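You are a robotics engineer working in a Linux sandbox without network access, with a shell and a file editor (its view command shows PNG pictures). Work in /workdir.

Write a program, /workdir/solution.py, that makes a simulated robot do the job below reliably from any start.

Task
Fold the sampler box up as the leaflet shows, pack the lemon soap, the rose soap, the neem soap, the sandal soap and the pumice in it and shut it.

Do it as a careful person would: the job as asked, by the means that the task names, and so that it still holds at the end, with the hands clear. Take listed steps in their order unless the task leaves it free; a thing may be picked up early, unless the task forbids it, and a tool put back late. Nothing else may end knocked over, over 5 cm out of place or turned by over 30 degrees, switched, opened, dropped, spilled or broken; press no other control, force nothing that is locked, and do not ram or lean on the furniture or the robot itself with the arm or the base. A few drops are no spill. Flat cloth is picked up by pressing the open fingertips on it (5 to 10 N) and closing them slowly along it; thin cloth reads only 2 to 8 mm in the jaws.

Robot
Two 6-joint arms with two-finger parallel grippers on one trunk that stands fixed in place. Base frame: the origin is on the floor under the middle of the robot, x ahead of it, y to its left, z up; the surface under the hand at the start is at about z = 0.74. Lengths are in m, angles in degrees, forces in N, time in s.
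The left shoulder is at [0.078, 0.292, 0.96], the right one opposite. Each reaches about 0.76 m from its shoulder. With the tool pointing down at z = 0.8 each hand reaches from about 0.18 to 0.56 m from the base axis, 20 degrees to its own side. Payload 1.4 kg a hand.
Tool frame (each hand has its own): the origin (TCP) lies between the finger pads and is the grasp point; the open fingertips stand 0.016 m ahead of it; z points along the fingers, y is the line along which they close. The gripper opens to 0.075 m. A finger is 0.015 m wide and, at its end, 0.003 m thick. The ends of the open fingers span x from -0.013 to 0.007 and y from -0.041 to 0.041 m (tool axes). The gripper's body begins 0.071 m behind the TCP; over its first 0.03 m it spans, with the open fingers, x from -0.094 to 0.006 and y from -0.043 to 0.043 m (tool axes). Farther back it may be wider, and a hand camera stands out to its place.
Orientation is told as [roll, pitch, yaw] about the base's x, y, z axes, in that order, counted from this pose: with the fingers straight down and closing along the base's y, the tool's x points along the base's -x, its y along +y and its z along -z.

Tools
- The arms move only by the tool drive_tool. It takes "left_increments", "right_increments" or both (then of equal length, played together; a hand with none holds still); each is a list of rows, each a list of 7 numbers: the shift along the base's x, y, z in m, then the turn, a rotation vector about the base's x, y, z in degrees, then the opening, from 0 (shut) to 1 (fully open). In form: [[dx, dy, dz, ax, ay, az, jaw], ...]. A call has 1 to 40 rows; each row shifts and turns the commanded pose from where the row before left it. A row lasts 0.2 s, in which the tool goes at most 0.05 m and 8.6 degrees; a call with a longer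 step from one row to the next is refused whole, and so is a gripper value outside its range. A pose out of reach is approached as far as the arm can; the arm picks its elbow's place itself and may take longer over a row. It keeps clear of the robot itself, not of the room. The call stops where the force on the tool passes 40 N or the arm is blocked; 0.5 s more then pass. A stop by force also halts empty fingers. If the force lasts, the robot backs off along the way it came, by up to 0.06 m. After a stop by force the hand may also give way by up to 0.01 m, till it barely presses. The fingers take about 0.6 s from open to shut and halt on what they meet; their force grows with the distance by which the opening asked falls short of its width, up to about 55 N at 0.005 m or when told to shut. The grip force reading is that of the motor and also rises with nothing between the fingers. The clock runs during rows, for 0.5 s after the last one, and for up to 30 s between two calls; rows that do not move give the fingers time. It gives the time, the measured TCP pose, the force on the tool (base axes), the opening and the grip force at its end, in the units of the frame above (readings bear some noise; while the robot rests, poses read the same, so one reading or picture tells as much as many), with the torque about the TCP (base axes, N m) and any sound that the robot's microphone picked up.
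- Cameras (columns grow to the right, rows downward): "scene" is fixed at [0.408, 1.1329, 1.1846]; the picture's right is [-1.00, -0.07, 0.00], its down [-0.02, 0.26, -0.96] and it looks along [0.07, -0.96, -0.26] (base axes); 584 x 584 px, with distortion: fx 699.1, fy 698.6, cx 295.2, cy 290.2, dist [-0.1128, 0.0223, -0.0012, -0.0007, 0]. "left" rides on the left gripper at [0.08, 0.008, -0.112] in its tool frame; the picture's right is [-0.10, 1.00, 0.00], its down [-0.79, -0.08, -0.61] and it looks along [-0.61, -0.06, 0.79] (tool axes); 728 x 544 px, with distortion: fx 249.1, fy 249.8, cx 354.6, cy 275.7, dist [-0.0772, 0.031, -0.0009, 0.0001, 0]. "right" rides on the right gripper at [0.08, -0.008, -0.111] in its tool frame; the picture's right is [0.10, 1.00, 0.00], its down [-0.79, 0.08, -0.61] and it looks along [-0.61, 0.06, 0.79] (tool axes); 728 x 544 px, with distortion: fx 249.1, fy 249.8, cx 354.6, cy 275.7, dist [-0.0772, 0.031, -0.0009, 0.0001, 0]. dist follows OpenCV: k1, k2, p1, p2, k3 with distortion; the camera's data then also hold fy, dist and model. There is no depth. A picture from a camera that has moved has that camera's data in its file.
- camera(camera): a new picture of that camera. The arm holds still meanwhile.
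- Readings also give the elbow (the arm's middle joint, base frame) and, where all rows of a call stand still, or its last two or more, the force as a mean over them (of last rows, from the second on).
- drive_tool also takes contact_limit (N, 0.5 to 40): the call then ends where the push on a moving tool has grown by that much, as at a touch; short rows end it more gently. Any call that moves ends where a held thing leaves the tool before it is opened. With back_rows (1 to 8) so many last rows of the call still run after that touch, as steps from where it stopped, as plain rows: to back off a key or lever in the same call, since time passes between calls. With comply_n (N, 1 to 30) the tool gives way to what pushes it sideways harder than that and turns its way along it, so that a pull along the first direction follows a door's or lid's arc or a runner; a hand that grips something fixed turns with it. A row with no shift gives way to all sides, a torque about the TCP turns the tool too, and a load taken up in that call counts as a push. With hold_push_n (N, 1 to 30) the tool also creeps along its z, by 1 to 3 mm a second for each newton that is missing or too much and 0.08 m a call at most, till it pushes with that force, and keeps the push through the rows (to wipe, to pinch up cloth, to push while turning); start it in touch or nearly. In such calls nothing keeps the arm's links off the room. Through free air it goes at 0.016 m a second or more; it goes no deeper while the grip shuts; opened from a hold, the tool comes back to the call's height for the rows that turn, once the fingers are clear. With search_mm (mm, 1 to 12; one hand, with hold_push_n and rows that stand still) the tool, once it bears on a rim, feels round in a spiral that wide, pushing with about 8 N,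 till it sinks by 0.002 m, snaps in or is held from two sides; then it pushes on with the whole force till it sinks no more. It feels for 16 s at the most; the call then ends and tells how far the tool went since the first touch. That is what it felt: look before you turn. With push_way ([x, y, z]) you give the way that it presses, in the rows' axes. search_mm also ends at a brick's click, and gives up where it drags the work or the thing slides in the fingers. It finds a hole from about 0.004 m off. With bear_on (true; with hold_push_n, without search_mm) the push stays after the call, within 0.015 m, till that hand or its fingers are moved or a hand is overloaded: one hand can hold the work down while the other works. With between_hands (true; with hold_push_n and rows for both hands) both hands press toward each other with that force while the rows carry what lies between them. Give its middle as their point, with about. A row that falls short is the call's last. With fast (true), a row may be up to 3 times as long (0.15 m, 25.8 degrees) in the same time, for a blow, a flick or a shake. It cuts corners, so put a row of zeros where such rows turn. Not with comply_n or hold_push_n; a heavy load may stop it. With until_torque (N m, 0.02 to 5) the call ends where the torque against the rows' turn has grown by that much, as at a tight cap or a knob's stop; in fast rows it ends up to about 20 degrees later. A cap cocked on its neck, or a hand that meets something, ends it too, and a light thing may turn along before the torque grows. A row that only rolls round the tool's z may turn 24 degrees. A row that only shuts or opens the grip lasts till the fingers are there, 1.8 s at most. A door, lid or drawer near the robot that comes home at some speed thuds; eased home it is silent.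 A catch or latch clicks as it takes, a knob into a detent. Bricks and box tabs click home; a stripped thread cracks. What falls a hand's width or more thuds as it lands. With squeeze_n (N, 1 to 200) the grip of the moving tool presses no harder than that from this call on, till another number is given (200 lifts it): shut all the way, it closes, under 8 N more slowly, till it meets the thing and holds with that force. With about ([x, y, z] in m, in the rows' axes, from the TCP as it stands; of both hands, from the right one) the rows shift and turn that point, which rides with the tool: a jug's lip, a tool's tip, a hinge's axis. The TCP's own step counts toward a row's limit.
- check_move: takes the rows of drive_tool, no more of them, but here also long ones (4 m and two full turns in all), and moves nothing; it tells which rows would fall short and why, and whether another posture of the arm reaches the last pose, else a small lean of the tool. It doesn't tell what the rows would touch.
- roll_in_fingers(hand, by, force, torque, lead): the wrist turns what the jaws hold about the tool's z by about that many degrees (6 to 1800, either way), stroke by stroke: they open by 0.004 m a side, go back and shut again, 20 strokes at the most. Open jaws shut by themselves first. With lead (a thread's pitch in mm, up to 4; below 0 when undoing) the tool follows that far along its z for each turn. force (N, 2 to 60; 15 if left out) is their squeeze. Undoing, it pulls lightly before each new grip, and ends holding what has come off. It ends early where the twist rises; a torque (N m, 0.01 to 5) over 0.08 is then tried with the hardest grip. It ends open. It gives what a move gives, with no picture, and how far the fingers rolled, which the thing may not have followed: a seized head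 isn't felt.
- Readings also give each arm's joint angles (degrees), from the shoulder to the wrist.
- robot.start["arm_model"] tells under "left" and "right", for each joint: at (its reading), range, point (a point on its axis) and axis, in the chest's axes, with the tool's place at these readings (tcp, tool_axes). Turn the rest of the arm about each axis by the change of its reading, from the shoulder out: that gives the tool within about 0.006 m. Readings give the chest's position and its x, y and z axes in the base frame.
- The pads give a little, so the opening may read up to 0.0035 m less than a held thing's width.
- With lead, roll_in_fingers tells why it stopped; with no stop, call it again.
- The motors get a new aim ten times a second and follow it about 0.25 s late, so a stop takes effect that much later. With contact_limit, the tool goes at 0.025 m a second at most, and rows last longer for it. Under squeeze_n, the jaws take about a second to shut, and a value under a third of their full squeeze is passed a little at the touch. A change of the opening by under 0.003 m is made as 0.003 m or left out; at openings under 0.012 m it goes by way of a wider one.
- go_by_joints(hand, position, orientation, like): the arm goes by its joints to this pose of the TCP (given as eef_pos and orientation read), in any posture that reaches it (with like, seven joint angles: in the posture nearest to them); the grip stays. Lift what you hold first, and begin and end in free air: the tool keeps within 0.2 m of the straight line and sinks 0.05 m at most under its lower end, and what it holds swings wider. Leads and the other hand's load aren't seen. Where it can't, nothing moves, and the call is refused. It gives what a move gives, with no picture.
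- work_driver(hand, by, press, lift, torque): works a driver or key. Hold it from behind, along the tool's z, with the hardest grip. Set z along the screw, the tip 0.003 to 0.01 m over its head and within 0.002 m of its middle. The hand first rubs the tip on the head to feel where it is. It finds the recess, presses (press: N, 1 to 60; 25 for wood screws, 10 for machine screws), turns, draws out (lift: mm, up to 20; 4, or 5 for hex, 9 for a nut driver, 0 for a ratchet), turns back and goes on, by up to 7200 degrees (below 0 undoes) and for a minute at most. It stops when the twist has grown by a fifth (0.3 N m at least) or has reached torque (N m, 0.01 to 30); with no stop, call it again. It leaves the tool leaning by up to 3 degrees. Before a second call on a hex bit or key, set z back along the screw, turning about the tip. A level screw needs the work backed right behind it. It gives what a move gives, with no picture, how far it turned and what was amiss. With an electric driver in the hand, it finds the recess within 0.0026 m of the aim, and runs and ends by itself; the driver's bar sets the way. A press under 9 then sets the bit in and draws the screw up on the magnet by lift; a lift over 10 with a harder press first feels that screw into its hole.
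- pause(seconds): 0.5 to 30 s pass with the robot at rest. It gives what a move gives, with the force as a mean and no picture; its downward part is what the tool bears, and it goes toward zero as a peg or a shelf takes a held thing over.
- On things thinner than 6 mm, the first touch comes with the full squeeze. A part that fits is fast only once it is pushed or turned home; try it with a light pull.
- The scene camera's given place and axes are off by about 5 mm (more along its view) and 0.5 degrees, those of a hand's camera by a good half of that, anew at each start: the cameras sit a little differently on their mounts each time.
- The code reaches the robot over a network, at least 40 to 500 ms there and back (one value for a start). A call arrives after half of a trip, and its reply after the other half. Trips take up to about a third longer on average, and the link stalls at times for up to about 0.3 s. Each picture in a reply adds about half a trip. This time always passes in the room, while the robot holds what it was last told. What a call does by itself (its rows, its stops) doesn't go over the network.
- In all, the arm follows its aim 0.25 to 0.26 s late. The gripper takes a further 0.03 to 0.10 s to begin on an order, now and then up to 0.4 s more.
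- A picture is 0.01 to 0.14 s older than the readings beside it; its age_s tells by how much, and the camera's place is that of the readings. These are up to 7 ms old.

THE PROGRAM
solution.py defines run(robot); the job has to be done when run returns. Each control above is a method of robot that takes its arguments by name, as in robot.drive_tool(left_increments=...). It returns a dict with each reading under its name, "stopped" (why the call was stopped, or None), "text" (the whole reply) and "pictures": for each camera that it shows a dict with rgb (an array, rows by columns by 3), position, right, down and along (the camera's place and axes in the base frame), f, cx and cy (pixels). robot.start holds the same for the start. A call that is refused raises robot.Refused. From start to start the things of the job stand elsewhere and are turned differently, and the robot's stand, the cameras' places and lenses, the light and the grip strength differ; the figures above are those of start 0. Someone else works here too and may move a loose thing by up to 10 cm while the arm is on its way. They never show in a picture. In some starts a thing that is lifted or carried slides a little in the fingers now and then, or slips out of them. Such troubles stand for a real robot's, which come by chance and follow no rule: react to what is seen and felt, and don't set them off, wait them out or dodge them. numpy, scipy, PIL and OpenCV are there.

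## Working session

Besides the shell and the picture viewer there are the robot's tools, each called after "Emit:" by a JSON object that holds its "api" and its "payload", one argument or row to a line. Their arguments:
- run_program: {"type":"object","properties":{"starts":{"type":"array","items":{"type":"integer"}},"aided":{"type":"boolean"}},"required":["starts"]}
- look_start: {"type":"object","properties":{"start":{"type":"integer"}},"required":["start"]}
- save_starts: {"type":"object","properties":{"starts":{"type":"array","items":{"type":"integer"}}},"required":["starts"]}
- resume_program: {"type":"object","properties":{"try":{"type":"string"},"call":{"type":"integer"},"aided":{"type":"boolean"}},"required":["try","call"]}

Start 0 reads:
clock: 0.0
left_eef_pos: [0.2829, 0.1781, 1.0155]
left_orientation: [0.2, 0.0, -0.1]
left_wrist_force: [-0.2, -0.1, -1.3]
left_ft_torque: [-0.02, 0.02, -0.02]
left_gripper_width: 0.075
left_grip_force: 0.0
left_joint angles: [24.7, 5.1, 0.0, 91.2, 83.8, 90.2, 24.5]
left_elbow: [0.1001, 0.282, 1.2228]
right_eef_pos: [0.3238, -0.086, 0.9518]
right_orientation: [0.2, -0.4, 0.2]
right_wrist_force: [0.3, 0.1, -0.4]
right_ft_torque: [0.0, -0.02, 0.0]
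right_gripper_width: 0.075
right_grip_force: 0.1
right_joint angles: [34.9, 22.6, 0.0, 83.8, 73.2, 90.1, 34.7]
right_elbow: [0.16, -0.2309, 1.204]
chest position: [0.0, 0.0002, 0.96]
chest axes: [[1.0, 0.0004, 0.0], [-0.0004, 1.0, 0.0], [0.0, 0.0, 1.0]]
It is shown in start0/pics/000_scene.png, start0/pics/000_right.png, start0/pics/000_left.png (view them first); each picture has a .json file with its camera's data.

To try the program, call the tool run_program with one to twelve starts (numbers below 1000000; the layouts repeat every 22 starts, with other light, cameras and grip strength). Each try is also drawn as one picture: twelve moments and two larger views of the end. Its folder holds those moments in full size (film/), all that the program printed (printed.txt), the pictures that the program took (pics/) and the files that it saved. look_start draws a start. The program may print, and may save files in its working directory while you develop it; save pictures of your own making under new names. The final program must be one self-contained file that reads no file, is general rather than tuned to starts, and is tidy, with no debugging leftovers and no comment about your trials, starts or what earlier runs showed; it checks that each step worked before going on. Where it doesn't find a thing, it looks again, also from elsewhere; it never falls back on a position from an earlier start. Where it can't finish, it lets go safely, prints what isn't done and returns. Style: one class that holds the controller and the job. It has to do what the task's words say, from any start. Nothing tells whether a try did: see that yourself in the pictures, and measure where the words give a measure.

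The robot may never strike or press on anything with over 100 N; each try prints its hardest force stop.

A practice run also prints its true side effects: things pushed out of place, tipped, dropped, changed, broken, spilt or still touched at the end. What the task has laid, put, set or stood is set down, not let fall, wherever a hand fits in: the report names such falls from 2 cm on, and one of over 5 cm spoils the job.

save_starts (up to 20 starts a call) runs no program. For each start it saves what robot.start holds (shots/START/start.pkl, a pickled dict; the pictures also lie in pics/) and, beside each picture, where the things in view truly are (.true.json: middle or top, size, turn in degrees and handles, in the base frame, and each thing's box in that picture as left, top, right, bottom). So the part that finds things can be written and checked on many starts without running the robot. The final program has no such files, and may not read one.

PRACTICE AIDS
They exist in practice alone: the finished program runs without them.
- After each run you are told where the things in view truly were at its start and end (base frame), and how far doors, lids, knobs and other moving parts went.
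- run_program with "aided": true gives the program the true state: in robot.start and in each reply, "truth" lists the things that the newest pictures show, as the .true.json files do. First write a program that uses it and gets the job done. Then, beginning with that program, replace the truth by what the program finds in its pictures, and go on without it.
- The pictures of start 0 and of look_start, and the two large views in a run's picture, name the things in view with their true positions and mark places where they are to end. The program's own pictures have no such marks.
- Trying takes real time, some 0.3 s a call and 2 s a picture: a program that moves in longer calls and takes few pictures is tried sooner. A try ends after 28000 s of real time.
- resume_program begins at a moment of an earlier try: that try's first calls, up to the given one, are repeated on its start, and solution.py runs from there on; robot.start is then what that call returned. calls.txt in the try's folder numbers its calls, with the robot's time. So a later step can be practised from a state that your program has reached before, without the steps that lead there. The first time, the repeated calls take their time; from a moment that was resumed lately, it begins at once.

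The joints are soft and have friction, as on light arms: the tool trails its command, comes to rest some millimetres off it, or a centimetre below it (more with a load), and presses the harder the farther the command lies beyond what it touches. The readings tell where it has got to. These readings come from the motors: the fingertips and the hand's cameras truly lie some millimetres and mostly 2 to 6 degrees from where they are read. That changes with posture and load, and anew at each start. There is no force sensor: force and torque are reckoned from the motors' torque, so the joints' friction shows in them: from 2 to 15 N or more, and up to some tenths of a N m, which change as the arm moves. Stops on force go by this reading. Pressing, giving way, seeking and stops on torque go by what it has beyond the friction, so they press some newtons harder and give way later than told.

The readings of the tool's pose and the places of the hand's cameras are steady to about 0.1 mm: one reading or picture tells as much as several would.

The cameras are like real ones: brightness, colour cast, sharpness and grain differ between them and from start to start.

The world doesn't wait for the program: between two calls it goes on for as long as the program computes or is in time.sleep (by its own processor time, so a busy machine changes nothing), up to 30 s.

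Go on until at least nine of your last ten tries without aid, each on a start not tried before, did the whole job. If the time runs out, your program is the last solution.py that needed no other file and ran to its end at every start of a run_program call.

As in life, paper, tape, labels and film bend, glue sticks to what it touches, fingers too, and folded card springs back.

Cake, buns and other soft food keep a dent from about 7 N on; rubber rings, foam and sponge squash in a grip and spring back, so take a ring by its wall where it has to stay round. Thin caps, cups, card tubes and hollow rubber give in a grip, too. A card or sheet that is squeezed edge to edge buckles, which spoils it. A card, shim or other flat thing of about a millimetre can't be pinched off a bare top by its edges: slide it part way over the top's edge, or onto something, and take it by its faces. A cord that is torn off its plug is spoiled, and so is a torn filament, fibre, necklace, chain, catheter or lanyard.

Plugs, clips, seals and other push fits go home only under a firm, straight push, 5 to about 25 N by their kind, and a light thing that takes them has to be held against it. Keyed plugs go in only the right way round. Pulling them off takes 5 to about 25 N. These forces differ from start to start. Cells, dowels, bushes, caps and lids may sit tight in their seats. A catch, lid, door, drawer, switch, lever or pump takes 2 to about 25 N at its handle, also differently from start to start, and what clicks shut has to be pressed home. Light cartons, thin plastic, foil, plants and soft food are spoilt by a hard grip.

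```bash
cd /workdir; ls -laR . | head -50; cat start0/pics/*.json; nproc; free -g; python3 -V; pip list 2>/dev/null
```

```text
.:
total 16
drwxr-xr-x  4 agent agent 4096 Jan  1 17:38 .
drwxr-xr-x 22 root  root  4096 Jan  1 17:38 ..
drwxr-xr-x  2 agent agent 4096 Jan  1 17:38 pics
drwxr-xr-x  3 agent agent 4096 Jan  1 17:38 start0

./pics:
total 8
drwxr-xr-x 2 agent agent 4096 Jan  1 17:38 .
drwxr-xr-x 4 agent agent 4096 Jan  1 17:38 ..

./start0:
total 12
drwxr-xr-x 3 agent agent 4096 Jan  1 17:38 .
drwxr-xr-x 4 agent agent 4096 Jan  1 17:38 ..
drwxr-xr-x 2 agent agent 4096 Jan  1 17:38 pics

./start0/pics:
total 1468
drwxr-xr-x 2 agent agent   4096 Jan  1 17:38 .
drwxr-xr-x 3 agent agent   4096 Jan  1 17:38 ..
-rw-r--r-- 1 agent agent    277 Jan  1  1970 000_left.json
-rw-r--r-- 1 agent agent 503675 Jan  1  1970 000_left.png
-rw-r--r-- 1 agent agent    274 Jan  1  1970 000_right.json
-rw-r--r-- 1 agent agent 504759 Jan  1  1970 000_right.png
-rw-r--r-- 1 agent agent    276 Jan  1  1970 000_scene.json
-rw-r--r-- 1 agent agent 470424 Jan  1  1970 000_scene.png
{"position": [0.2027, 0.1855, 1.1279], "right": [0.1003, 0.9949, 0.0038], "down": [0.7861, -0.0816, 0.6127], "along": [0.6099, -0.0584, -0.7904], "f": 249.1, "cx": 354.6, "cy": 275.7, "fy": 249.8, "dist": [-0.0772, 0.031, -0.0009, 0.0001, 0], "model": "radial", "age_s": 0.036}{"position": [0.2431, -0.0942, 1.0627], "right": [-0.1002, 0.995, 0.0025], "down": [0.7822, 0.0772, 0.6183], "along": [0.615, 0.0639, -0.786], "f": 249.1, "cx": 354.6, "cy": 275.7, "fy": 249.8, "dist": [-0.0772, 0.031, -0.0009, 0.0001, 0], "model": "radial", "age_s": 0.016}{"position": [0.408, 1.1329, 1.1846], "right": [-0.9973, -0.0739, 0.0], "down": [-0.0195, 0.263, -0.9646], "along": [0.0712, -0.962, -0.2637], "f": 699.1, "cx": 295.2, "cy":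 290.2, "fy": 698.6, "dist": [-0.1128, 0.0223, -0.0012, -0.0007, 0], "model": "radial", "age_s": 0.014}2
               total        used        free      shared  buff/cache   available
Mem:               3           0           3           0           0           3
Swap:              0           0           0
Python 3.13.15
```

View /workdir/start0/pics/000_scene.png

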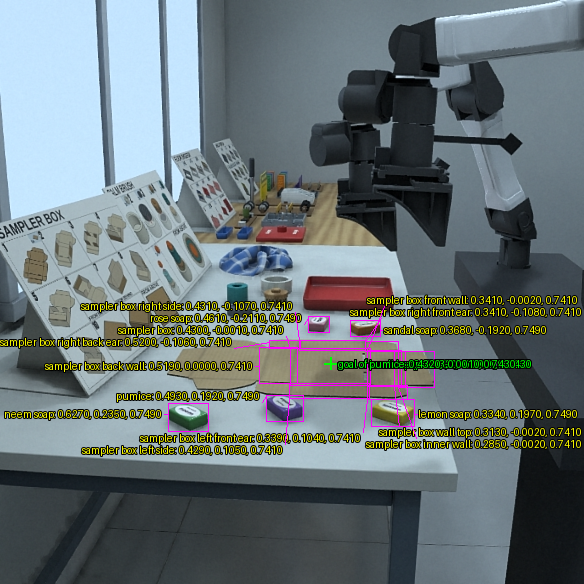

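View /workdir/start0/pics/000_right.png

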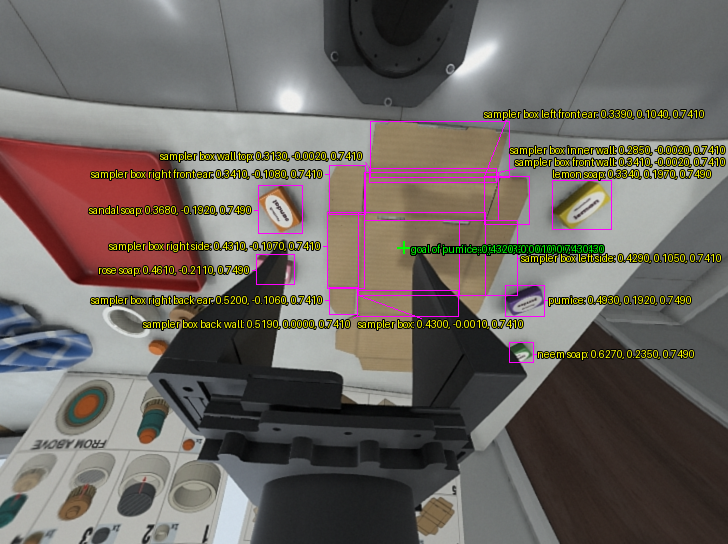

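View /workdir/start0/pics/000_left.png

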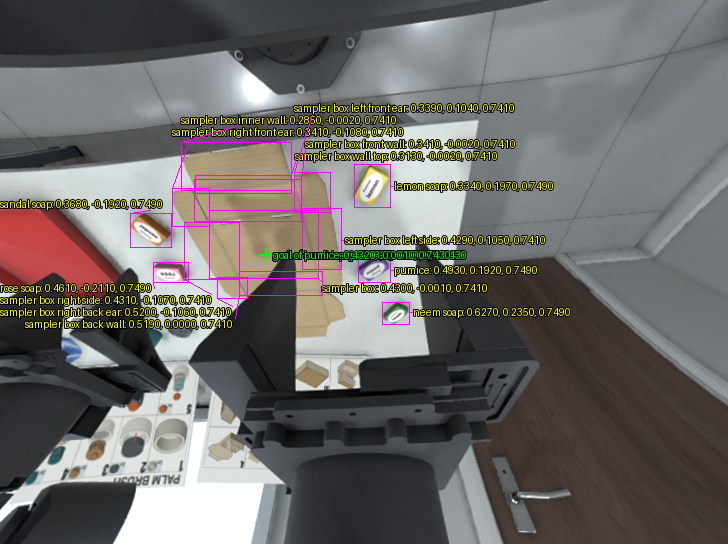

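Emit:
{"api": "save_starts", "payload": {
  "starts": [0,1,2,3,4,5,6,7,8,9,10,11,12,13,14,15,16,17,18,19]
}}

```text
shots/0: start.pkl, pics/000_scene.true.json, pics/000_right.true.json, pics/000_left.true.json
shots/1: start.pkl, pics/000_scene.true.json, pics/000_right.true.json, pics/000_left.true.json
shots/2: start.pkl, pics/000_scene.true.json, pics/000_right.true.json, pics/000_left.true.json
shots/3: start.pkl, pics/000_scene.true.json, pics/000_right.true.json, pics/000_left.true.json
shots/4: start.pkl, pics/000_scene.true.json, pics/000_right.true.json, pics/000_left.true.json
shots/5: start.pkl, pics/000_scene.true.json, pics/000_right.true.json, pics/000_left.true.json
shots/6: start.pkl, pics/000_scene.true.json, pics/000_right.true.json, pics/000_left.true.json
shots/7: start.pkl, pics/000_scene.true.json, pics/000_right.true.json, pics/000_left.true.json
shots/8: start.pkl, pics/000_scene.true.json, pics/000_right.true.json, pics/000_left.true.json
shots/9: start.pkl, pics/000_scene.true.json, pics/000_right.true.json, pics/000_left.true.json
shots/10: start.pkl, pics/000_scene.true.json, pics/000_right.true.json, pics/000_left.true.json
shots/11: start.pkl, pics/000_scene.true.json, pics/000_right.true.json, pics/000_left.true.json
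shots/12: start.pkl, pics/000_scene.true.json, pics/000_right.true.json, pics/000_left.true.json
shots/13: start.pkl, pics/000_scene.true.json, pics/000_right.true.json, pics/000_left.true.json
shots/14: start.pkl, pics/000_scene.true.json, pics/000_right.true.json, pics/000_left.true.json
shots/15: start.pkl, pics/000_scene.true.json, pics/000_right.true.json, pics/000_left.true.json
shots/16: start.pkl, pics/000_scene.true.json, pics/000_right.true.json, pics/000_left.true.json
shots/17: start.pkl, pics/000_scene.true.json, pics/000_right.true.json, pics/000_left.true.json
shots/18: start.pkl, pics/000_scene.true.json, pics/000_right.true.json, pics/000_left.true.json
shots/19: start.pkl, pics/000_scene.true.json, pics/000_right.true.json, pics/000_left.true.json
```

```bash
cd /workdir; ls shots shots/0 pics | head -80; python3 -c "
import cv2, numpy, scipy; print(cv2.__version__, numpy.__version__, scipy.__version__)"; python3 -c "import matplotlib" ; python3 -c "import mujoco"
```

```text
pics:

shots:
0
1
10
11
12
13
14
15
16
17
18
19
2
3
4
5
6
7
8
9

shots/0:
pics
start.pkl
4.12.0 2.3.5 1.16.1Traceback (most recent call last):
  File "<string>", line 1, in <module>
    import matplotlib
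ModuleNotFoundError: No module named 'matplotlib'
```

```bash
cd /workdir; python3 -c "import mujoco; print(mujoco.__version__)"; ls shots/0/pics; cat shots/0/pics/000_scene.true.json; python3 -c "
import pickle
s=pickle.load(open('shots/0/start.pkl','rb'))
for k,v in s.items():
    if k=='pictures':
        for c,p in v.items(): print(c,{a:(b.shape if a=='rgb' else b) for a,b in p.items()})
    else: print(k,':',v)
"
```

```text
3.10.0
000_left.json
000_left.png
000_left.true.json
000_right.json
000_right.png
000_right.true.json
000_scene.json
000_scene.png
000_scene.true.json
{"time_s": 0.0, "things": [{"name": "sampler box", "centre": [0.43, -0.001, 0.741], "size": [0.163, 0.129, 0.003], "yaw": -89.0, "tilt": 0, "foot_top_z": [0.74, 0.743], "box": [290, 348, 370, 385]}, {"name": "lemon soap", "centre": [0.334, 0.197, 0.749], "size": [0.052, 0.034, 0.018], "yaw": 147.0, "tilt": 0, "foot_top_z": [0.74, 0.758], "box": [371, 399, 414, 426]}, {"name": "sampler box inside", "top": [0.432, -0.001, 0.743], "size": [0.136, 0.092], "yaw": -89.0}, {"name": "rose soap", "centre": [0.461, -0.211, 0.749], "size": [0.052, 0.034, 0.018], "yaw": -100.0, "tilt": 0, "foot_top_z": [0.74, 0.758], "box": [308, 316, 329, 332]}, {"name": "neem soap", "centre": [0.627, 0.235, 0.749], "size": [0.052, 0.034, 0.018], "yaw": 140.0, "tilt": 0, "foot_top_z": [0.74, 0.758], "box": [168, 403, 208, 431]}, {"name": "sandal soap", "centre": [0.368, -0.192, 0.749], "size": [0.052, 0.034, 0.018], "yaw": -151.0, "tilt": 0, "foot_top_z": [0.74, 0.758], "box": [350, 320, 380, 336]}, {"name": "pumice", "centre": [0.493, 0.192, 0.749], "size": [0.052, 0.034, 0.018], "yaw": -55.0, "tilt": 0, "foot_top_z": [0.74, 0.758], "box": [266, 395, 303, 421]}, {"name": "sampler box right front ear", "centre": [0.341, -0.108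, 0.741], "handles": [[0.318, -0.104, 0.741]], "moves": "turns", "axis": [-0.01, 1.0, 0.0], "pivot": [0.37, -0.108, 0.741], "now": -0.0, "shut_open": [90.0, 0.0], "box": [365, 341, 398, 351]}, {"name": "sampler box wall top", "centre": [0.313, -0.002, 0.741], "moves": "turns", "axis": [-0.01, 1.0, 0.0], "pivot": [0.316, -0.002, 0.741], "now": -0.0, "shut_open": [90.0, 0.0], "box": [394, 351, 405, 386]}, {"name": "sampler box front wall", "centre": [0.341, -0.002, 0.741], "moves": "turns", "axis": [-0.01, 1.0, 0.0], "pivot": [0.365, -0.002, 0.741], "now": -0.0, "shut_open": [90.0, 0.0], "box": [367, 350, 401, 386]}, {"name": "sampler box inner wall", "centre": [0.285, -0.002, 0.741], "handles": [[0.269, -0.002, 0.741]], "moves": "turns", "axis": [-0.01, 1.0, 0.0], "pivot": [0.31, -0.002, 0.741], "now": -0.0, "shut_open": [90.0, 0.0], "box": [398, 351, 434, 387]}, {"name": "sampler box right side", "centre": [0.431, -0.107, 0.741], "moves": "turns", "axis": [-1.0, -0.01, 0.0], "pivot": [0.431, -0.082, 0.741], "now": -0.0, "shut_open": [90.0, 0.0], "box": [299, 340, 365, 350]}, {"name": "sampler box right back ear", "centre": [0.52, -0.106, 0.741], "handles": [[0.541, -0.102, 0.741]], "moves": "turns", "axis": [0.01, -1.0, 0.0], "pivot": [0.492, -0.107, 0.741], "now": 0.0, "shut_open": [90.0, 0.0], "box": [269, 340, 300, 348]}, {"name": "sampler box left front ear", "centre": [0.339, 0.104, 0.741], "handles": [[0.316, 0.094, 0.741]], "moves": "turns", "axis": [-0.01, 1.0, 0.0], "pivot": [0.368, 0.105, 0.741], "now": -0.0, "shut_open": [90.0, 0.0], "box": [367, 385, 407, 399]}, {"name": "sampler box back wall", "centre": [0.519, 0.0, 0.741], "moves": "turns", "axis": [0.01, -1.0, 0.0], "pivot": [0.495, 0.0, 0.741], "now": -0.0, "shut_open": [90.0, 0.0], "box": [259, 347, 297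, 383]}, {"name": "sampler box left side", "centre": [0.429, 0.105, 0.741], "moves": "turns", "axis": [1.0, 0.01, 0.0], "pivot": [0.429, 0.081, 0.741], "now": -0.0, "shut_open": [90.0, 0.0], "box": [289, 383, 369, 398]}]}stopped : None
text : clock: 0.0
left_eef_pos: [0.2829, 0.1781, 1.0155]
left_orientation: [0.2, 0.0, -0.1]
left_wrist_force: [-0.2, -0.1, -1.3]
left_ft_torque: [-0.02, 0.02, -0.02]
left_gripper_width: 0.075
left_grip_force: 0.0
left_joint angles: [24.7, 5.1, 0.0, 91.2, 83.8, 90.2, 24.5]
left_elbow: [0.1001, 0.282, 1.2228]
right_eef_pos: [0.3238, -0.086, 0.9518]
right_orientation: [0.2, -0.4, 0.2]
right_wrist_force: [0.3, 0.1, -0.4]
right_ft_torque: [0.0, -0.02, 0.0]
right_gripper_width: 0.075
right_grip_force: 0.1
right_joint angles: [34.9, 22.6, 0.0, 83.8, 73.2, 90.1, 34.7]
right_elbow: [0.16, -0.2309, 1.204]
chest position: [0.0, 0.0002, 0.96]
chest axes: [[1.0, 0.0004, 0.0], [-0.0004, 1.0, 0.0], [0.0, 0.0, 1.0]]
clock : 0.0
left_eef_pos : [0.2829, 0.1781, 1.0155]
left_orientation : [0.2, 0.0, -0.1]
left_wrist_force : [-0.2, -0.1, -1.3]
left_ft_torque : [-0.02, 0.02, -0.02]
left_gripper_width : 0.075
left_grip_force : 0.0
left_joint angles : [24.7, 5.1, 0.0, 91.2, 83.8, 90.2, 24.5]
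left_elbow : [0.1001, 0.282, 1.2228]
right_eef_pos : [0.3238, -0.086, 0.9518]
right_orientation : [0.2, -0.4, 0.2]
right_wrist_force : [0.3, 0.1, -0.4]
right_ft_torque : [0.0, -0.02, 0.0]
right_gripper_width : 0.075
right_grip_force : 0.1
right_joint angles : [34.9, 22.6, 0.0, 83.8, 73.2, 90.1, 34.7]
right_elbow : [0.16, -0.2309, 1.204]
chest position : [0.0, 0.0002, 0.96]
chest axes : [[1.0, 0.0004, 0.0], [-0.0004, 1.0, 0.0], [0.0, 0.0, 1.0]]
scene {'position': array([0.408 , 1.1329, 1.1846]), 'right': array([-0.9973, -0.0739,  0.    ]), 'down': array([-0.0195,  0.263 , -0.9646]), 'along': array([ 0.0712, -0.962 , -0.2637]), 'f': 699.1, 'cx': 295.2, 'cy': 290.2, 'fy': 698.6, 'dist': array([-0.1128,  0.0223, -0.0012, -0.0007,  0.    ]), 'model': 'radial', 'age_s': 0.014, 'rgb': (584, 584, 3)}
right {'position': array([ 0.2431, -0.0942,  1.0627]), 'right': array([-0.1002,  0.995 ,  0.0025]), 'down': array([0.7822, 0.0772, 0.6183]), 'along': array([ 0.615 ,  0.0639, -0.786 ]), 'f': 249.1, 'cx': 354.6, 'cy': 275.7, 'fy': 249.8, 'dist': array([-0.0772,  0.031 , -0.0009,  0.0001,  0.    ]), 'model': 'radial', 'age_s': 0.016, 'rgb': (544, 728, 3)}
left {'position': array([0.2027, 0.1855, 1.1279]), 'right': array([0.1003, 0.9949, 0.0038]), 'down': array([ 0.7861, -0.0816,  0.6127]), 'along': array([ 0.6099, -0.0584, -0.7904]), 'f': 249.1, 'cx': 354.6, 'cy': 275.7, 'fy': 249.8, 'dist': array([-0.0772,  0.031 , -0.0009,  0.0001,  0.    ]), 'model': 'radial', 'age_s': 0.036, 'rgb': (544, 728, 3)}
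arm_model : {'left': {'at': [24.67, 5.13, 0.0, 91.16, 83.78, 90.17, 24.52], 'range': [[-148.0, 173.0], [-88.0, 118.0], [0.0, 0.0], [2.0, 175.0], [-88.0, 88.0], [2.0, 178.0], [-118.0, 118.0]], 'point': [[0.06, 0.3, -0.0409], [0.0782, 0.2916, 0.0], [0.0782, 0.2916, 0.0], [0.0996, 0.2818, 0.2629], [0.3269, 0.1774, 0.2957], [0.3627, 0.161, 0.2217], [0.3268, 0.1776, 0.1864]], 'axis': [[0.0, 0.0, -1.0], [0.4174, 0.9087, 0.0], [0.0, 0.0, 0.0], [0.4174, 0.9087, 0.0], [0.4174, 0.9087, 0.0], [0.9087, -0.4174, -0.0012], [-0.0002, -0.0033, 1.0]], 'slides': [False, False, False, False, False, False, False], 'tcp': [0.2828, 0.1781, 0.0554], 'tool_axes': [[-1.0, 0.0026, -0.0002], [0.0026, 1.0, 0.0033], [0.0002, 0.0033, -1.0]]}, 'right': {'at': [34.87, 22.56, 0.0, 83.81, 73.23, 90.09, 34.7], 'range': [[-148.0, 173.0], [-88.0, 118.0], [0.0, 0.0], [2.0, 175.0], [-88.0, 88.0], [2.0, 178.0], [-118.0, 118.0]], 'point': [[0.06, -0.3, -0.0409], [0.0764, -0.2885, 0.0], [0.0764, -0.2885, 0.0], [0.1595, -0.2306, 0.2438], [0.3662, -0.0866, 0.2323], [0.3991, -0.0637, 0.1586], [0.3669, -0.0862, 0.123]], 'axis': [[0.0, 0.0, 1.0], [-0.5718, 0.8204, 0.0], [0.0, 0.0, 0.0], [-0.5718, 0.8204, 0.0], [-0.5718, 0.8204, 0.0], [-0.8204, -0.5717, -0.007], [0.0067, 0.0027, -1.0]], 'slides': [False, False, False, False, False, False, False], 'tcp': [0.3238, -0.086, -0.0082], 'tool_axes': [[-1.0, -0.003, -0.0067], [-0.003, 1.0, 0.0027], [0.0067, 0.0027, -1.0]]}}
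```

```bash
cd /workdir; mkdir -p v; python3 -c "
import cv2,numpy as np
ims=[cv2.imread(f'shots/{i}/pics/000_scene.png') for i in range(20)]
print([i.shape for i in ims])
ims=[cv2.resize(i,(480,480)) for i in ims]
cv2.imwrite('v/sc1.png',np.vstack([np.hstack(ims[r*4:r*4+4]) for r in range(3)]))
cv2.imwrite('v/sc2.png',np.vstack([np.hstack(ims[r*4:r*4+4]) for r in range(3,5)]))
im=cv2.imread('shots/0/pics/000_scene.png')
cv2.imwrite('v/leaf.png',cv2.resize(im[160:420,0:260],None,fx=4,fy=4,interpolation=cv2.INTER_CUBIC))
"
python3 - <<'E'
import json,pickle
for i in range(20):
    th={}
    for c in ['scene','left','right']:
        for t in json.load(open(f'/workdir/shots/{i}/pics/000_{c}.true.json'))['things']: th[t['name']]=t
    s=pickle.load(open(f'/workdir/shots/{i}/start.pkl','rb'))
    print(i, s['left_eef_pos'], s['right_eef_pos'], s['chest position'], s['pictures']['scene']['position'])
    for n,t in th.items():
        if 'size' in t and 'centre' in t: print('    ',n,t['centre'],t['size'],t['yaw'])
    print('    ',[n[12:] for n in th if 'moves' in th[n]])
E
```

```text
[(584, 584, 3), (584, 584, 3), (584, 584, 3), (584, 584, 3), (584, 584, 3), (584, 584, 3), (584, 584, 3), (584, 584, 3), (584, 584, 3), (584, 584, 3), (584, 584, 3), (584, 584, 3), (584, 584, 3), (584, 584, 3), (584, 584, 3), (584, 584, 3), (584, 584, 3), (584, 584, 3), (584, 584, 3), (584, 584, 3)]
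0 [0.2829, 0.1781, 1.0155] [0.3238, -0.086, 0.9518] [0.0, 0.0002, 0.96] [0.408  1.1329 1.1846]
     sampler box [0.43, -0.001, 0.741] [0.163, 0.129, 0.003] -89.0
     lemon soap [0.334, 0.197, 0.749] [0.052, 0.034, 0.018] 147.0
     rose soap [0.461, -0.211, 0.749] [0.052, 0.034, 0.018] -100.0
     neem soap [0.627, 0.235, 0.749] [0.052, 0.034, 0.018] 140.0
     sandal soap [0.368, -0.192, 0.749] [0.052, 0.034, 0.018] -151.0
     pumice [0.493, 0.192, 0.749] [0.052, 0.034, 0.018] -55.0
     ['right front ear', 'wall top', 'front wall', 'inner wall', 'right side', 'right back ear', 'left front ear', 'back wall', 'left side']
1 [0.3334, 0.5169, 0.9505] [0.3152, -0.11, 0.9521] [-0.0, -0.0001, 0.9601] [0.4253 0.9965 1.0634]
     sampler box [0.415, -0.055, 0.741] [0.163, 0.129, 0.003] -78.0
     lemon soap [0.317, 0.212, 0.749] [0.052, 0.034, 0.018] 87.0
     rose soap [0.315, -0.247, 0.749] [0.052, 0.034, 0.018] 68.0
     neem soap [0.5, 0.223, 0.749] [0.052, 0.034, 0.018] -72.0
     sandal soap [0.311, -0.318, 0.749] [0.052, 0.034, 0.018] 17.0
     pumice [0.428, 0.207, 0.749] [0.052, 0.034, 0.018] -22.0
     ['wall top', 'front wall', 'inner wall', 'right front ear', 'right side', 'left front ear', 'left side', 'back wall', 'right back ear']
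2 [0.321, 0.0953, 0.9525] [0.2812, -0.1799, 1.0069] [-0.0, -0.0001, 0.96] [0.5445 0.856  1.0532]
     sampler box [0.464, -0.068, 0.741] [0.163, 0.129, 0.003] 84.0
     lemon soap [0.292, 0.175, 0.749] [0.052, 0.034, 0.018] -82.0
     rose soap [0.388, -0.307, 0.749] [0.052, 0.034, 0.018] 58.0
     neem soap [0.218, 0.152, 0.749] [0.052, 0.034, 0.018] 132.0
     sandal soap [0.287, -0.242, 0.749] [0.052, 0.034, 0.018] -108.0
     pumice [0.385, 0.175, 0.749] [0.052, 0.034, 0.018] 57.0
     ['right lid wing', 'right back ear', 'lid', 'back wall', 'left lid wing', 'right side', 'lid flap', 'left back ear', 'left side']
3 [0.3366, 0.5123, 0.951] [0.3107, -0.1216, 0.9975] [0.0001, -0.0001, 0.9598] [ 0.233  -1.1282  1.2713]
     sampler box [0.401, -0.044, 0.741] [0.163, 0.129, 0.003] -90.0
     lemon soap [0.463, 0.152, 0.749] [0.052, 0.034, 0.018] -16.0
     rose soap [0.42, -0.282, 0.749] [0.052, 0.034, 0.018] 156.0
     neem soap [0.366, 0.163, 0.749] [0.052, 0.034, 0.018] -94.0
     sandal soap [0.687, -0.238, 0.749] [0.052, 0.034, 0.018] 126.0
     pumice [0.628, 0.173, 0.749] [0.052, 0.034, 0.018] -98.0
     ['right front ear', 'front wall', 'wall top', 'inner wall', 'right side', 'left front ear', 'right back ear', 'left side', 'back wall']
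4 [0.3196, 0.2326, 0.9517] [0.3225, -0.0861, 0.9522] [-0.0001, 0.0001, 0.9598] [ 0.2316 -0.8307  1.1454]
     sampler box [0.455, 0.081, 0.741] [0.163, 0.129, 0.003] -98.0
     lemon soap [0.325, 0.27, 0.749] [0.052, 0.034, 0.018] 145.0
     rose soap [0.357, -0.201, 0.749] [0.052, 0.034, 0.018] 89.0
     neem soap [0.517, 0.283, 0.749] [0.052, 0.034, 0.018] 54.0
     sandal soap [0.569, -0.116, 0.749] [0.052, 0.034, 0.018] -131.0
     pumice [0.61, 0.264, 0.749] [0.052, 0.034, 0.018] -76.0
     ['right front ear', 'left front ear', 'right side', 'inner wall', 'wall top', 'front wall', 'left side', 'right back ear', 'left back ear']
5 [0.3151, 0.1122, 0.9515] [0.3828, -0.1877, 0.9517] [0.0, 0.0, 0.96] [0.4036 0.8464 1.0703]
     sampler box [0.314, -0.045, 0.741] [0.163, 0.129, 0.003] -85.0
     lemon soap [0.5, 0.256, 0.749] [0.052, 0.034, 0.018] -23.0
     rose soap [0.33, -0.234, 0.749] [0.052, 0.034, 0.018] -56.0
     neem soap [0.275, 0.206, 0.749] [0.052, 0.034, 0.018] -58.0
     sandal soap [0.568, -0.26, 0.749] [0.052, 0.034, 0.018] -25.0
     pumice [0.38, 0.165, 0.749] [0.052, 0.034, 0.018] -73.0
     ['right back ear', 'left side', 'right side', 'left back ear', 'left front ear', 'right lid wing', 'back wall', 'right front ear', 'left lid wing']
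6 [0.2706, 0.043, 0.9528] [0.3815, -0.2061, 0.9527] [-0.0, 0.0001, 0.9602] [ 0.1194 -0.9227  1.0832]
     sampler box [0.381, -0.091, 0.741] [0.163, 0.129, 0.003] -105.0
     lemon soap [0.229, 0.129, 0.749] [0.052, 0.034, 0.018] -110.0
     rose soap [0.247, -0.261, 0.749] [0.052, 0.034, 0.018] 167.0
     neem soap [0.298, 0.153, 0.749] [0.052, 0.034, 0.018] 119.0
     sandal soap [0.389, -0.365, 0.749] [0.052, 0.034, 0.018] 97.0
     pumice [0.493, 0.126, 0.749] [0.052, 0.034, 0.018] -88.0
     ['right side', 'left front ear', 'right back ear', 'inner wall', 'wall top', 'front wall', 'right front ear', 'back wall', 'left side']
7 [0.3551, 0.1724, 0.953] [0.312, -0.1169, 0.9532] [-0.0, -0.0, 0.9599] [0.1869 0.827  1.0581]
     sampler box [0.395, -0.022, 0.741] [0.163, 0.129, 0.003] -103.0
     lemon soap [0.366, 0.201, 0.749] [0.052, 0.034, 0.018] -100.0
     rose soap [0.594, -0.285, 0.749] [0.052, 0.034, 0.018] -19.0
     neem soap [0.275, 0.199, 0.749] [0.052, 0.034, 0.018] -76.0
     sandal soap [0.308, -0.264, 0.749] [0.052, 0.034, 0.018] -116.0
     pumice [0.59, 0.183, 0.749] [0.052, 0.034, 0.018] -101.0
     ['right front ear', 'right side', 'left front ear', 'front wall', 'left side', 'wall top', 'inner wall', 'right back ear', 'back wall']
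8 [0.3468, 0.1897, 0.9516] [0.271, -0.0399, 0.9906] [0.0002, 0.0001, 0.96] [ 0.3887 -0.7633  1.2644]
     sampler box [0.45, 0.046, 0.741] [0.163, 0.129, 0.003] -65.0
     lemon soap [0.341, 0.297, 0.749] [0.052, 0.034, 0.018] -92.0
     rose soap [0.458, -0.2, 0.749] [0.052, 0.034, 0.018] -68.0
     neem soap [0.516, 0.28, 0.749] [0.052, 0.034, 0.018] -5.0
     sandal soap [0.363, -0.239, 0.749] [0.052, 0.034, 0.018] -76.0
     pumice [0.412, 0.248, 0.749] [0.052, 0.034, 0.018] 156.0
     ['left side', 'left front ear', 'left back ear', 'inner wall', 'wall top', 'front wall', 'right front ear', 'back wall', 'left lid wing']
9 [0.3115, 0.2436, 0.9516] [0.268, -0.0546, 0.9914] [0.0, -0.0001, 0.96] [ 0.5247 -0.8598  1.1766]
     sampler box [0.461, 0.059, 0.741] [0.163, 0.129, 0.003] -95.0
     lemon soap [0.531, 0.232, 0.749] [0.052, 0.034, 0.018] 36.0
     rose soap [0.309, -0.189, 0.749] [0.052, 0.034, 0.018] 97.0
     neem soap [0.312, 0.237, 0.749] [0.052, 0.034, 0.018] 130.0
     sandal soap [0.453, -0.141, 0.749] [0.052, 0.034, 0.018] -3.0
     pumice [0.403, 0.251, 0.749] [0.052, 0.034, 0.018] 19.0
     ['left front ear', 'right front ear', 'inner wall', 'left side', 'wall top', 'front wall', 'right side', 'left back ear', 'right back ear']
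10 [0.3348, 0.2119, 0.9516] [0.3167, -0.1069, 0.952] [0.0, 0.0, 0.9601] [0.1585 0.8089 1.0991]
     sampler box [0.379, 0.016, 0.741] [0.163, 0.129, 0.003] -103.0
     lemon soap [0.287, 0.25, 0.749] [0.052, 0.034, 0.018] 61.0
     rose soap [0.273, -0.173, 0.749] [0.052, 0.034, 0.018] -158.0
     neem soap [0.361, 0.209, 0.749] [0.052, 0.034, 0.018] -17.0
     sandal soap [0.453, -0.177, 0.749] [0.052, 0.034, 0.018] 165.0
     pumice [0.465, 0.211, 0.749] [0.052, 0.034, 0.018] -132.0
     ['right side', 'right front ear', 'left front ear', 'left side', 'right back ear', 'front wall', 'wall top', 'inner wall', 'back wall']
11 [0.2722, 0.0295, 0.9896] [0.2995, -0.2569, 1.0229] [-0.0001, 0.0, 0.9602] [0.1793 0.7666 1.154 ]
     sampler box [0.367, -0.115, 0.741] [0.163, 0.129, 0.003] 95.0
     lemon soap [0.282, 0.071, 0.749] [0.052, 0.034, 0.018] -44.0
     rose soap [0.293, -0.31, 0.749] [0.052, 0.034, 0.018] 9.0
     neem soap [0.266, 0.172, 0.749] [0.052, 0.034, 0.018] 139.0
     sandal soap [0.22, -0.306, 0.749] [0.052, 0.034, 0.018] 170.0
     pumice [0.379, 0.141, 0.749] [0.052, 0.034, 0.018] -151.0
     ['right back ear', 'right side', 'right lid wing', 'left back ear', 'back wall', 'left side', 'left lid wing', 'right front ear', 'lid']
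12 [0.2597, 0.4654, 0.9749] [0.2634, -0.46, 1.0012] [0.0, -0.0001, 0.9602] [0.3752 0.9516 1.0942]
     sampler box [0.403, -0.018, 0.741] [0.163, 0.129, 0.003] -102.0
     lemon soap [0.341, 0.193, 0.749] [0.052, 0.034, 0.018] 100.0
     rose soap [0.663, -0.262, 0.749] [0.052, 0.034, 0.018] 171.0
     neem soap [0.545, 0.215, 0.749] [0.052, 0.034, 0.018] 34.0
     sandal soap [0.393, -0.246, 0.749] [0.052, 0.034, 0.018] 97.0
     pumice [0.464, 0.2, 0.749] [0.052, 0.034, 0.018] -48.0
     red tray [0.402, -0.48, 0.754] [0.21, 0.2, 0.028] -90.0
     bristle head [0.565, -0.425, 0.758] [0.054, 0.054, 0.036] -90.0
     drip dish [0.575, -0.53, 0.756] [0.076, 0.076, 0.033] -90.0
     ['right front ear', 'left front ear', 'right side']
13 [0.2473, 0.5946, 0.9533] [0.2721, -0.0345, 0.9526] [-0.0001, 0.0001, 0.96] [0.3973 1.0667 1.1353]
     sampler box [0.439, 0.144, 0.741] [0.163, 0.129, 0.003] -85.0
     lemon soap [0.32, 0.323, 0.749] [0.052, 0.034, 0.018] 29.0
     rose soap [0.293, -0.192, 0.749] [0.052, 0.034, 0.018] 52.0
     neem soap [0.453, 0.348, 0.749] [0.052, 0.034, 0.018] -125.0
     sandal soap [0.485, -0.145, 0.749] [0.052, 0.034, 0.018] 99.0
     pumice [0.592, 0.326, 0.749] [0.052, 0.034, 0.018] -49.0
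     ['right front ear', 'inner wall', 'wall top', 'right side', 'front wall', 'right back ear', 'left front ear', 'back wall', 'left side']
14 [0.3244, 0.0797, 0.9521] [0.3165, -0.2368, 1.0227] [-0.0001, -0.0002, 0.9599] [ 0.3382 -0.9702  1.1494]
     sampler box [0.453, -0.155, 0.741] [0.163, 0.129, 0.003] -100.0
     lemon soap [0.709, 0.011, 0.749] [0.052, 0.034, 0.018] 147.0
     rose soap [0.427, -0.352, 0.749] [0.052, 0.034, 0.018] 37.0
     neem soap [0.569, 0.017, 0.749] [0.052, 0.034, 0.018] -59.0
     sandal soap [0.524, -0.386, 0.749] [0.052, 0.034, 0.018] 147.0
     pumice [0.384, 0.109, 0.749] [0.052, 0.034, 0.018] 50.0
     ['left front ear', 'right front ear', 'left side', 'inner wall', 'wall top', 'front wall', 'right side', 'left back ear', 'right back ear']
15 [0.2552, 0.0975, 1.0038] [0.3336, -0.2127, 0.9518] [0.0001, 0.0, 0.9599] [ 0.3835 -0.9292  1.1678]
     sampler box [0.322, -0.09, 0.741] [0.163, 0.129, 0.003] -82.0
     lemon soap [0.262, 0.107, 0.749] [0.052, 0.034, 0.018] 105.0
     rose soap [0.557, -0.259, 0.749] [0.052, 0.034, 0.018] -156.0
     neem soap [0.21, 0.196, 0.749] [0.052, 0.034, 0.018] 178.0
     sandal soap [0.425, -0.266, 0.749] [0.052, 0.034, 0.018] 31.0
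     pumice [0.537, 0.097, 0.749] [0.052, 0.034, 0.018] -12.0
     ['right side', 'right front ear', 'right back ear', 'front wall', 'back wall', 'wall top', 'left front ear', 'left side', 'right lid wing']
16 [0.323, 0.0881, 0.9518] [0.3275, -0.2187, 0.9521] [0.0001, 0.0, 0.9602] [ 0.2249 -0.9195  1.1649]
     sampler box [0.447, -0.135, 0.741] [0.163, 0.129, 0.003] -77.0
     lemon soap [0.535, 0.078, 0.749] [0.052, 0.034, 0.018] -174.0
     rose soap [0.383, -0.357, 0.749] [0.052, 0.034, 0.018] -8.0
     neem soap [0.418, 0.091, 0.749] [0.052, 0.034, 0.018] -72.0
     sandal soap [0.592, -0.308, 0.749] [0.052, 0.034, 0.018] -141.0
     pumice [0.297, 0.046, 0.749] [0.052, 0.034, 0.018] 86.0
     ['inner wall', 'wall top', 'front wall', 'right front ear', 'left front ear', 'right side', 'left side', 'left back ear', 'back wall']
17 [0.3726, 0.2884, 0.9528] [0.2609, -0.0835, 1.014] [-0.0, -0.0, 0.9601] [ 0.4406 -0.8481  1.1934]
     sampler box [0.432, 0.033, 0.741] [0.163, 0.129, 0.003] -107.0
     lemon soap [0.433, 0.296, 0.749] [0.052, 0.034, 0.018] 15.0
     rose soap [0.403, -0.143, 0.749] [0.052, 0.034, 0.018] 98.0
     neem soap [0.347, 0.272, 0.749] [0.052, 0.034, 0.018] 120.0
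     sandal soap [0.543, -0.215, 0.749] [0.052, 0.034, 0.018] -87.0
     pumice [0.63, 0.264, 0.749] [0.052, 0.034, 0.018] -3.0
     ['left front ear', 'left side', 'right front ear', 'right side', 'inner wall', 'wall top', 'front wall', 'left back ear', 'right back ear']
18 [0.3421, 0.5066, 0.951] [0.3581, -0.1654, 0.9526] [0.0, 0.0001, 0.9598] [ 0.2422 -1.0697  1.4216]
     sampler box [0.294, -0.065, 0.741] [0.163, 0.129, 0.003] -106.0
     lemon soap [0.54, 0.086, 0.749] [0.052, 0.034, 0.018] -39.0
     rose soap [0.567, -0.248, 0.749] [0.052, 0.034, 0.018] 110.0
     neem soap [0.333, 0.188, 0.749] [0.052, 0.034, 0.018] -40.0
     sandal soap [0.249, -0.272, 0.749] [0.052, 0.034, 0.018] -139.0
     pumice [0.524, 0.184, 0.749] [0.052, 0.034, 0.018] 78.0
     ['right back ear', 'back wall', 'right side', 'right lid wing', 'lid', 'right front ear', 'left back ear', 'lid flap', 'front wall']
19 [0.2317, 0.4917, 1.0252] [0.3257, -0.0743, 0.9519] [0.0001, -0.0, 0.96] [ 0.1777 -1.0545  1.2115]
     sampler box [0.396, 0.035, 0.741] [0.163, 0.129, 0.003] -104.0
     lemon soap [0.503, 0.334, 0.749] [0.052, 0.034, 0.018] 13.0
     rose soap [0.383, -0.178, 0.749] [0.052, 0.034, 0.018] -13.0
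     neem soap [0.607, 0.293, 0.749] [0.052, 0.034, 0.018] -144.0
     sandal soap [0.485, -0.22, 0.749] [0.052, 0.034, 0.018] -87.0
     pumice [0.376, 0.251, 0.749] [0.052, 0.034, 0.018] -40.0
     ['right side', 'right front ear', 'right back ear', 'front wall', 'wall top', 'inner wall', 'back wall', 'right lid wing', 'left side']
```

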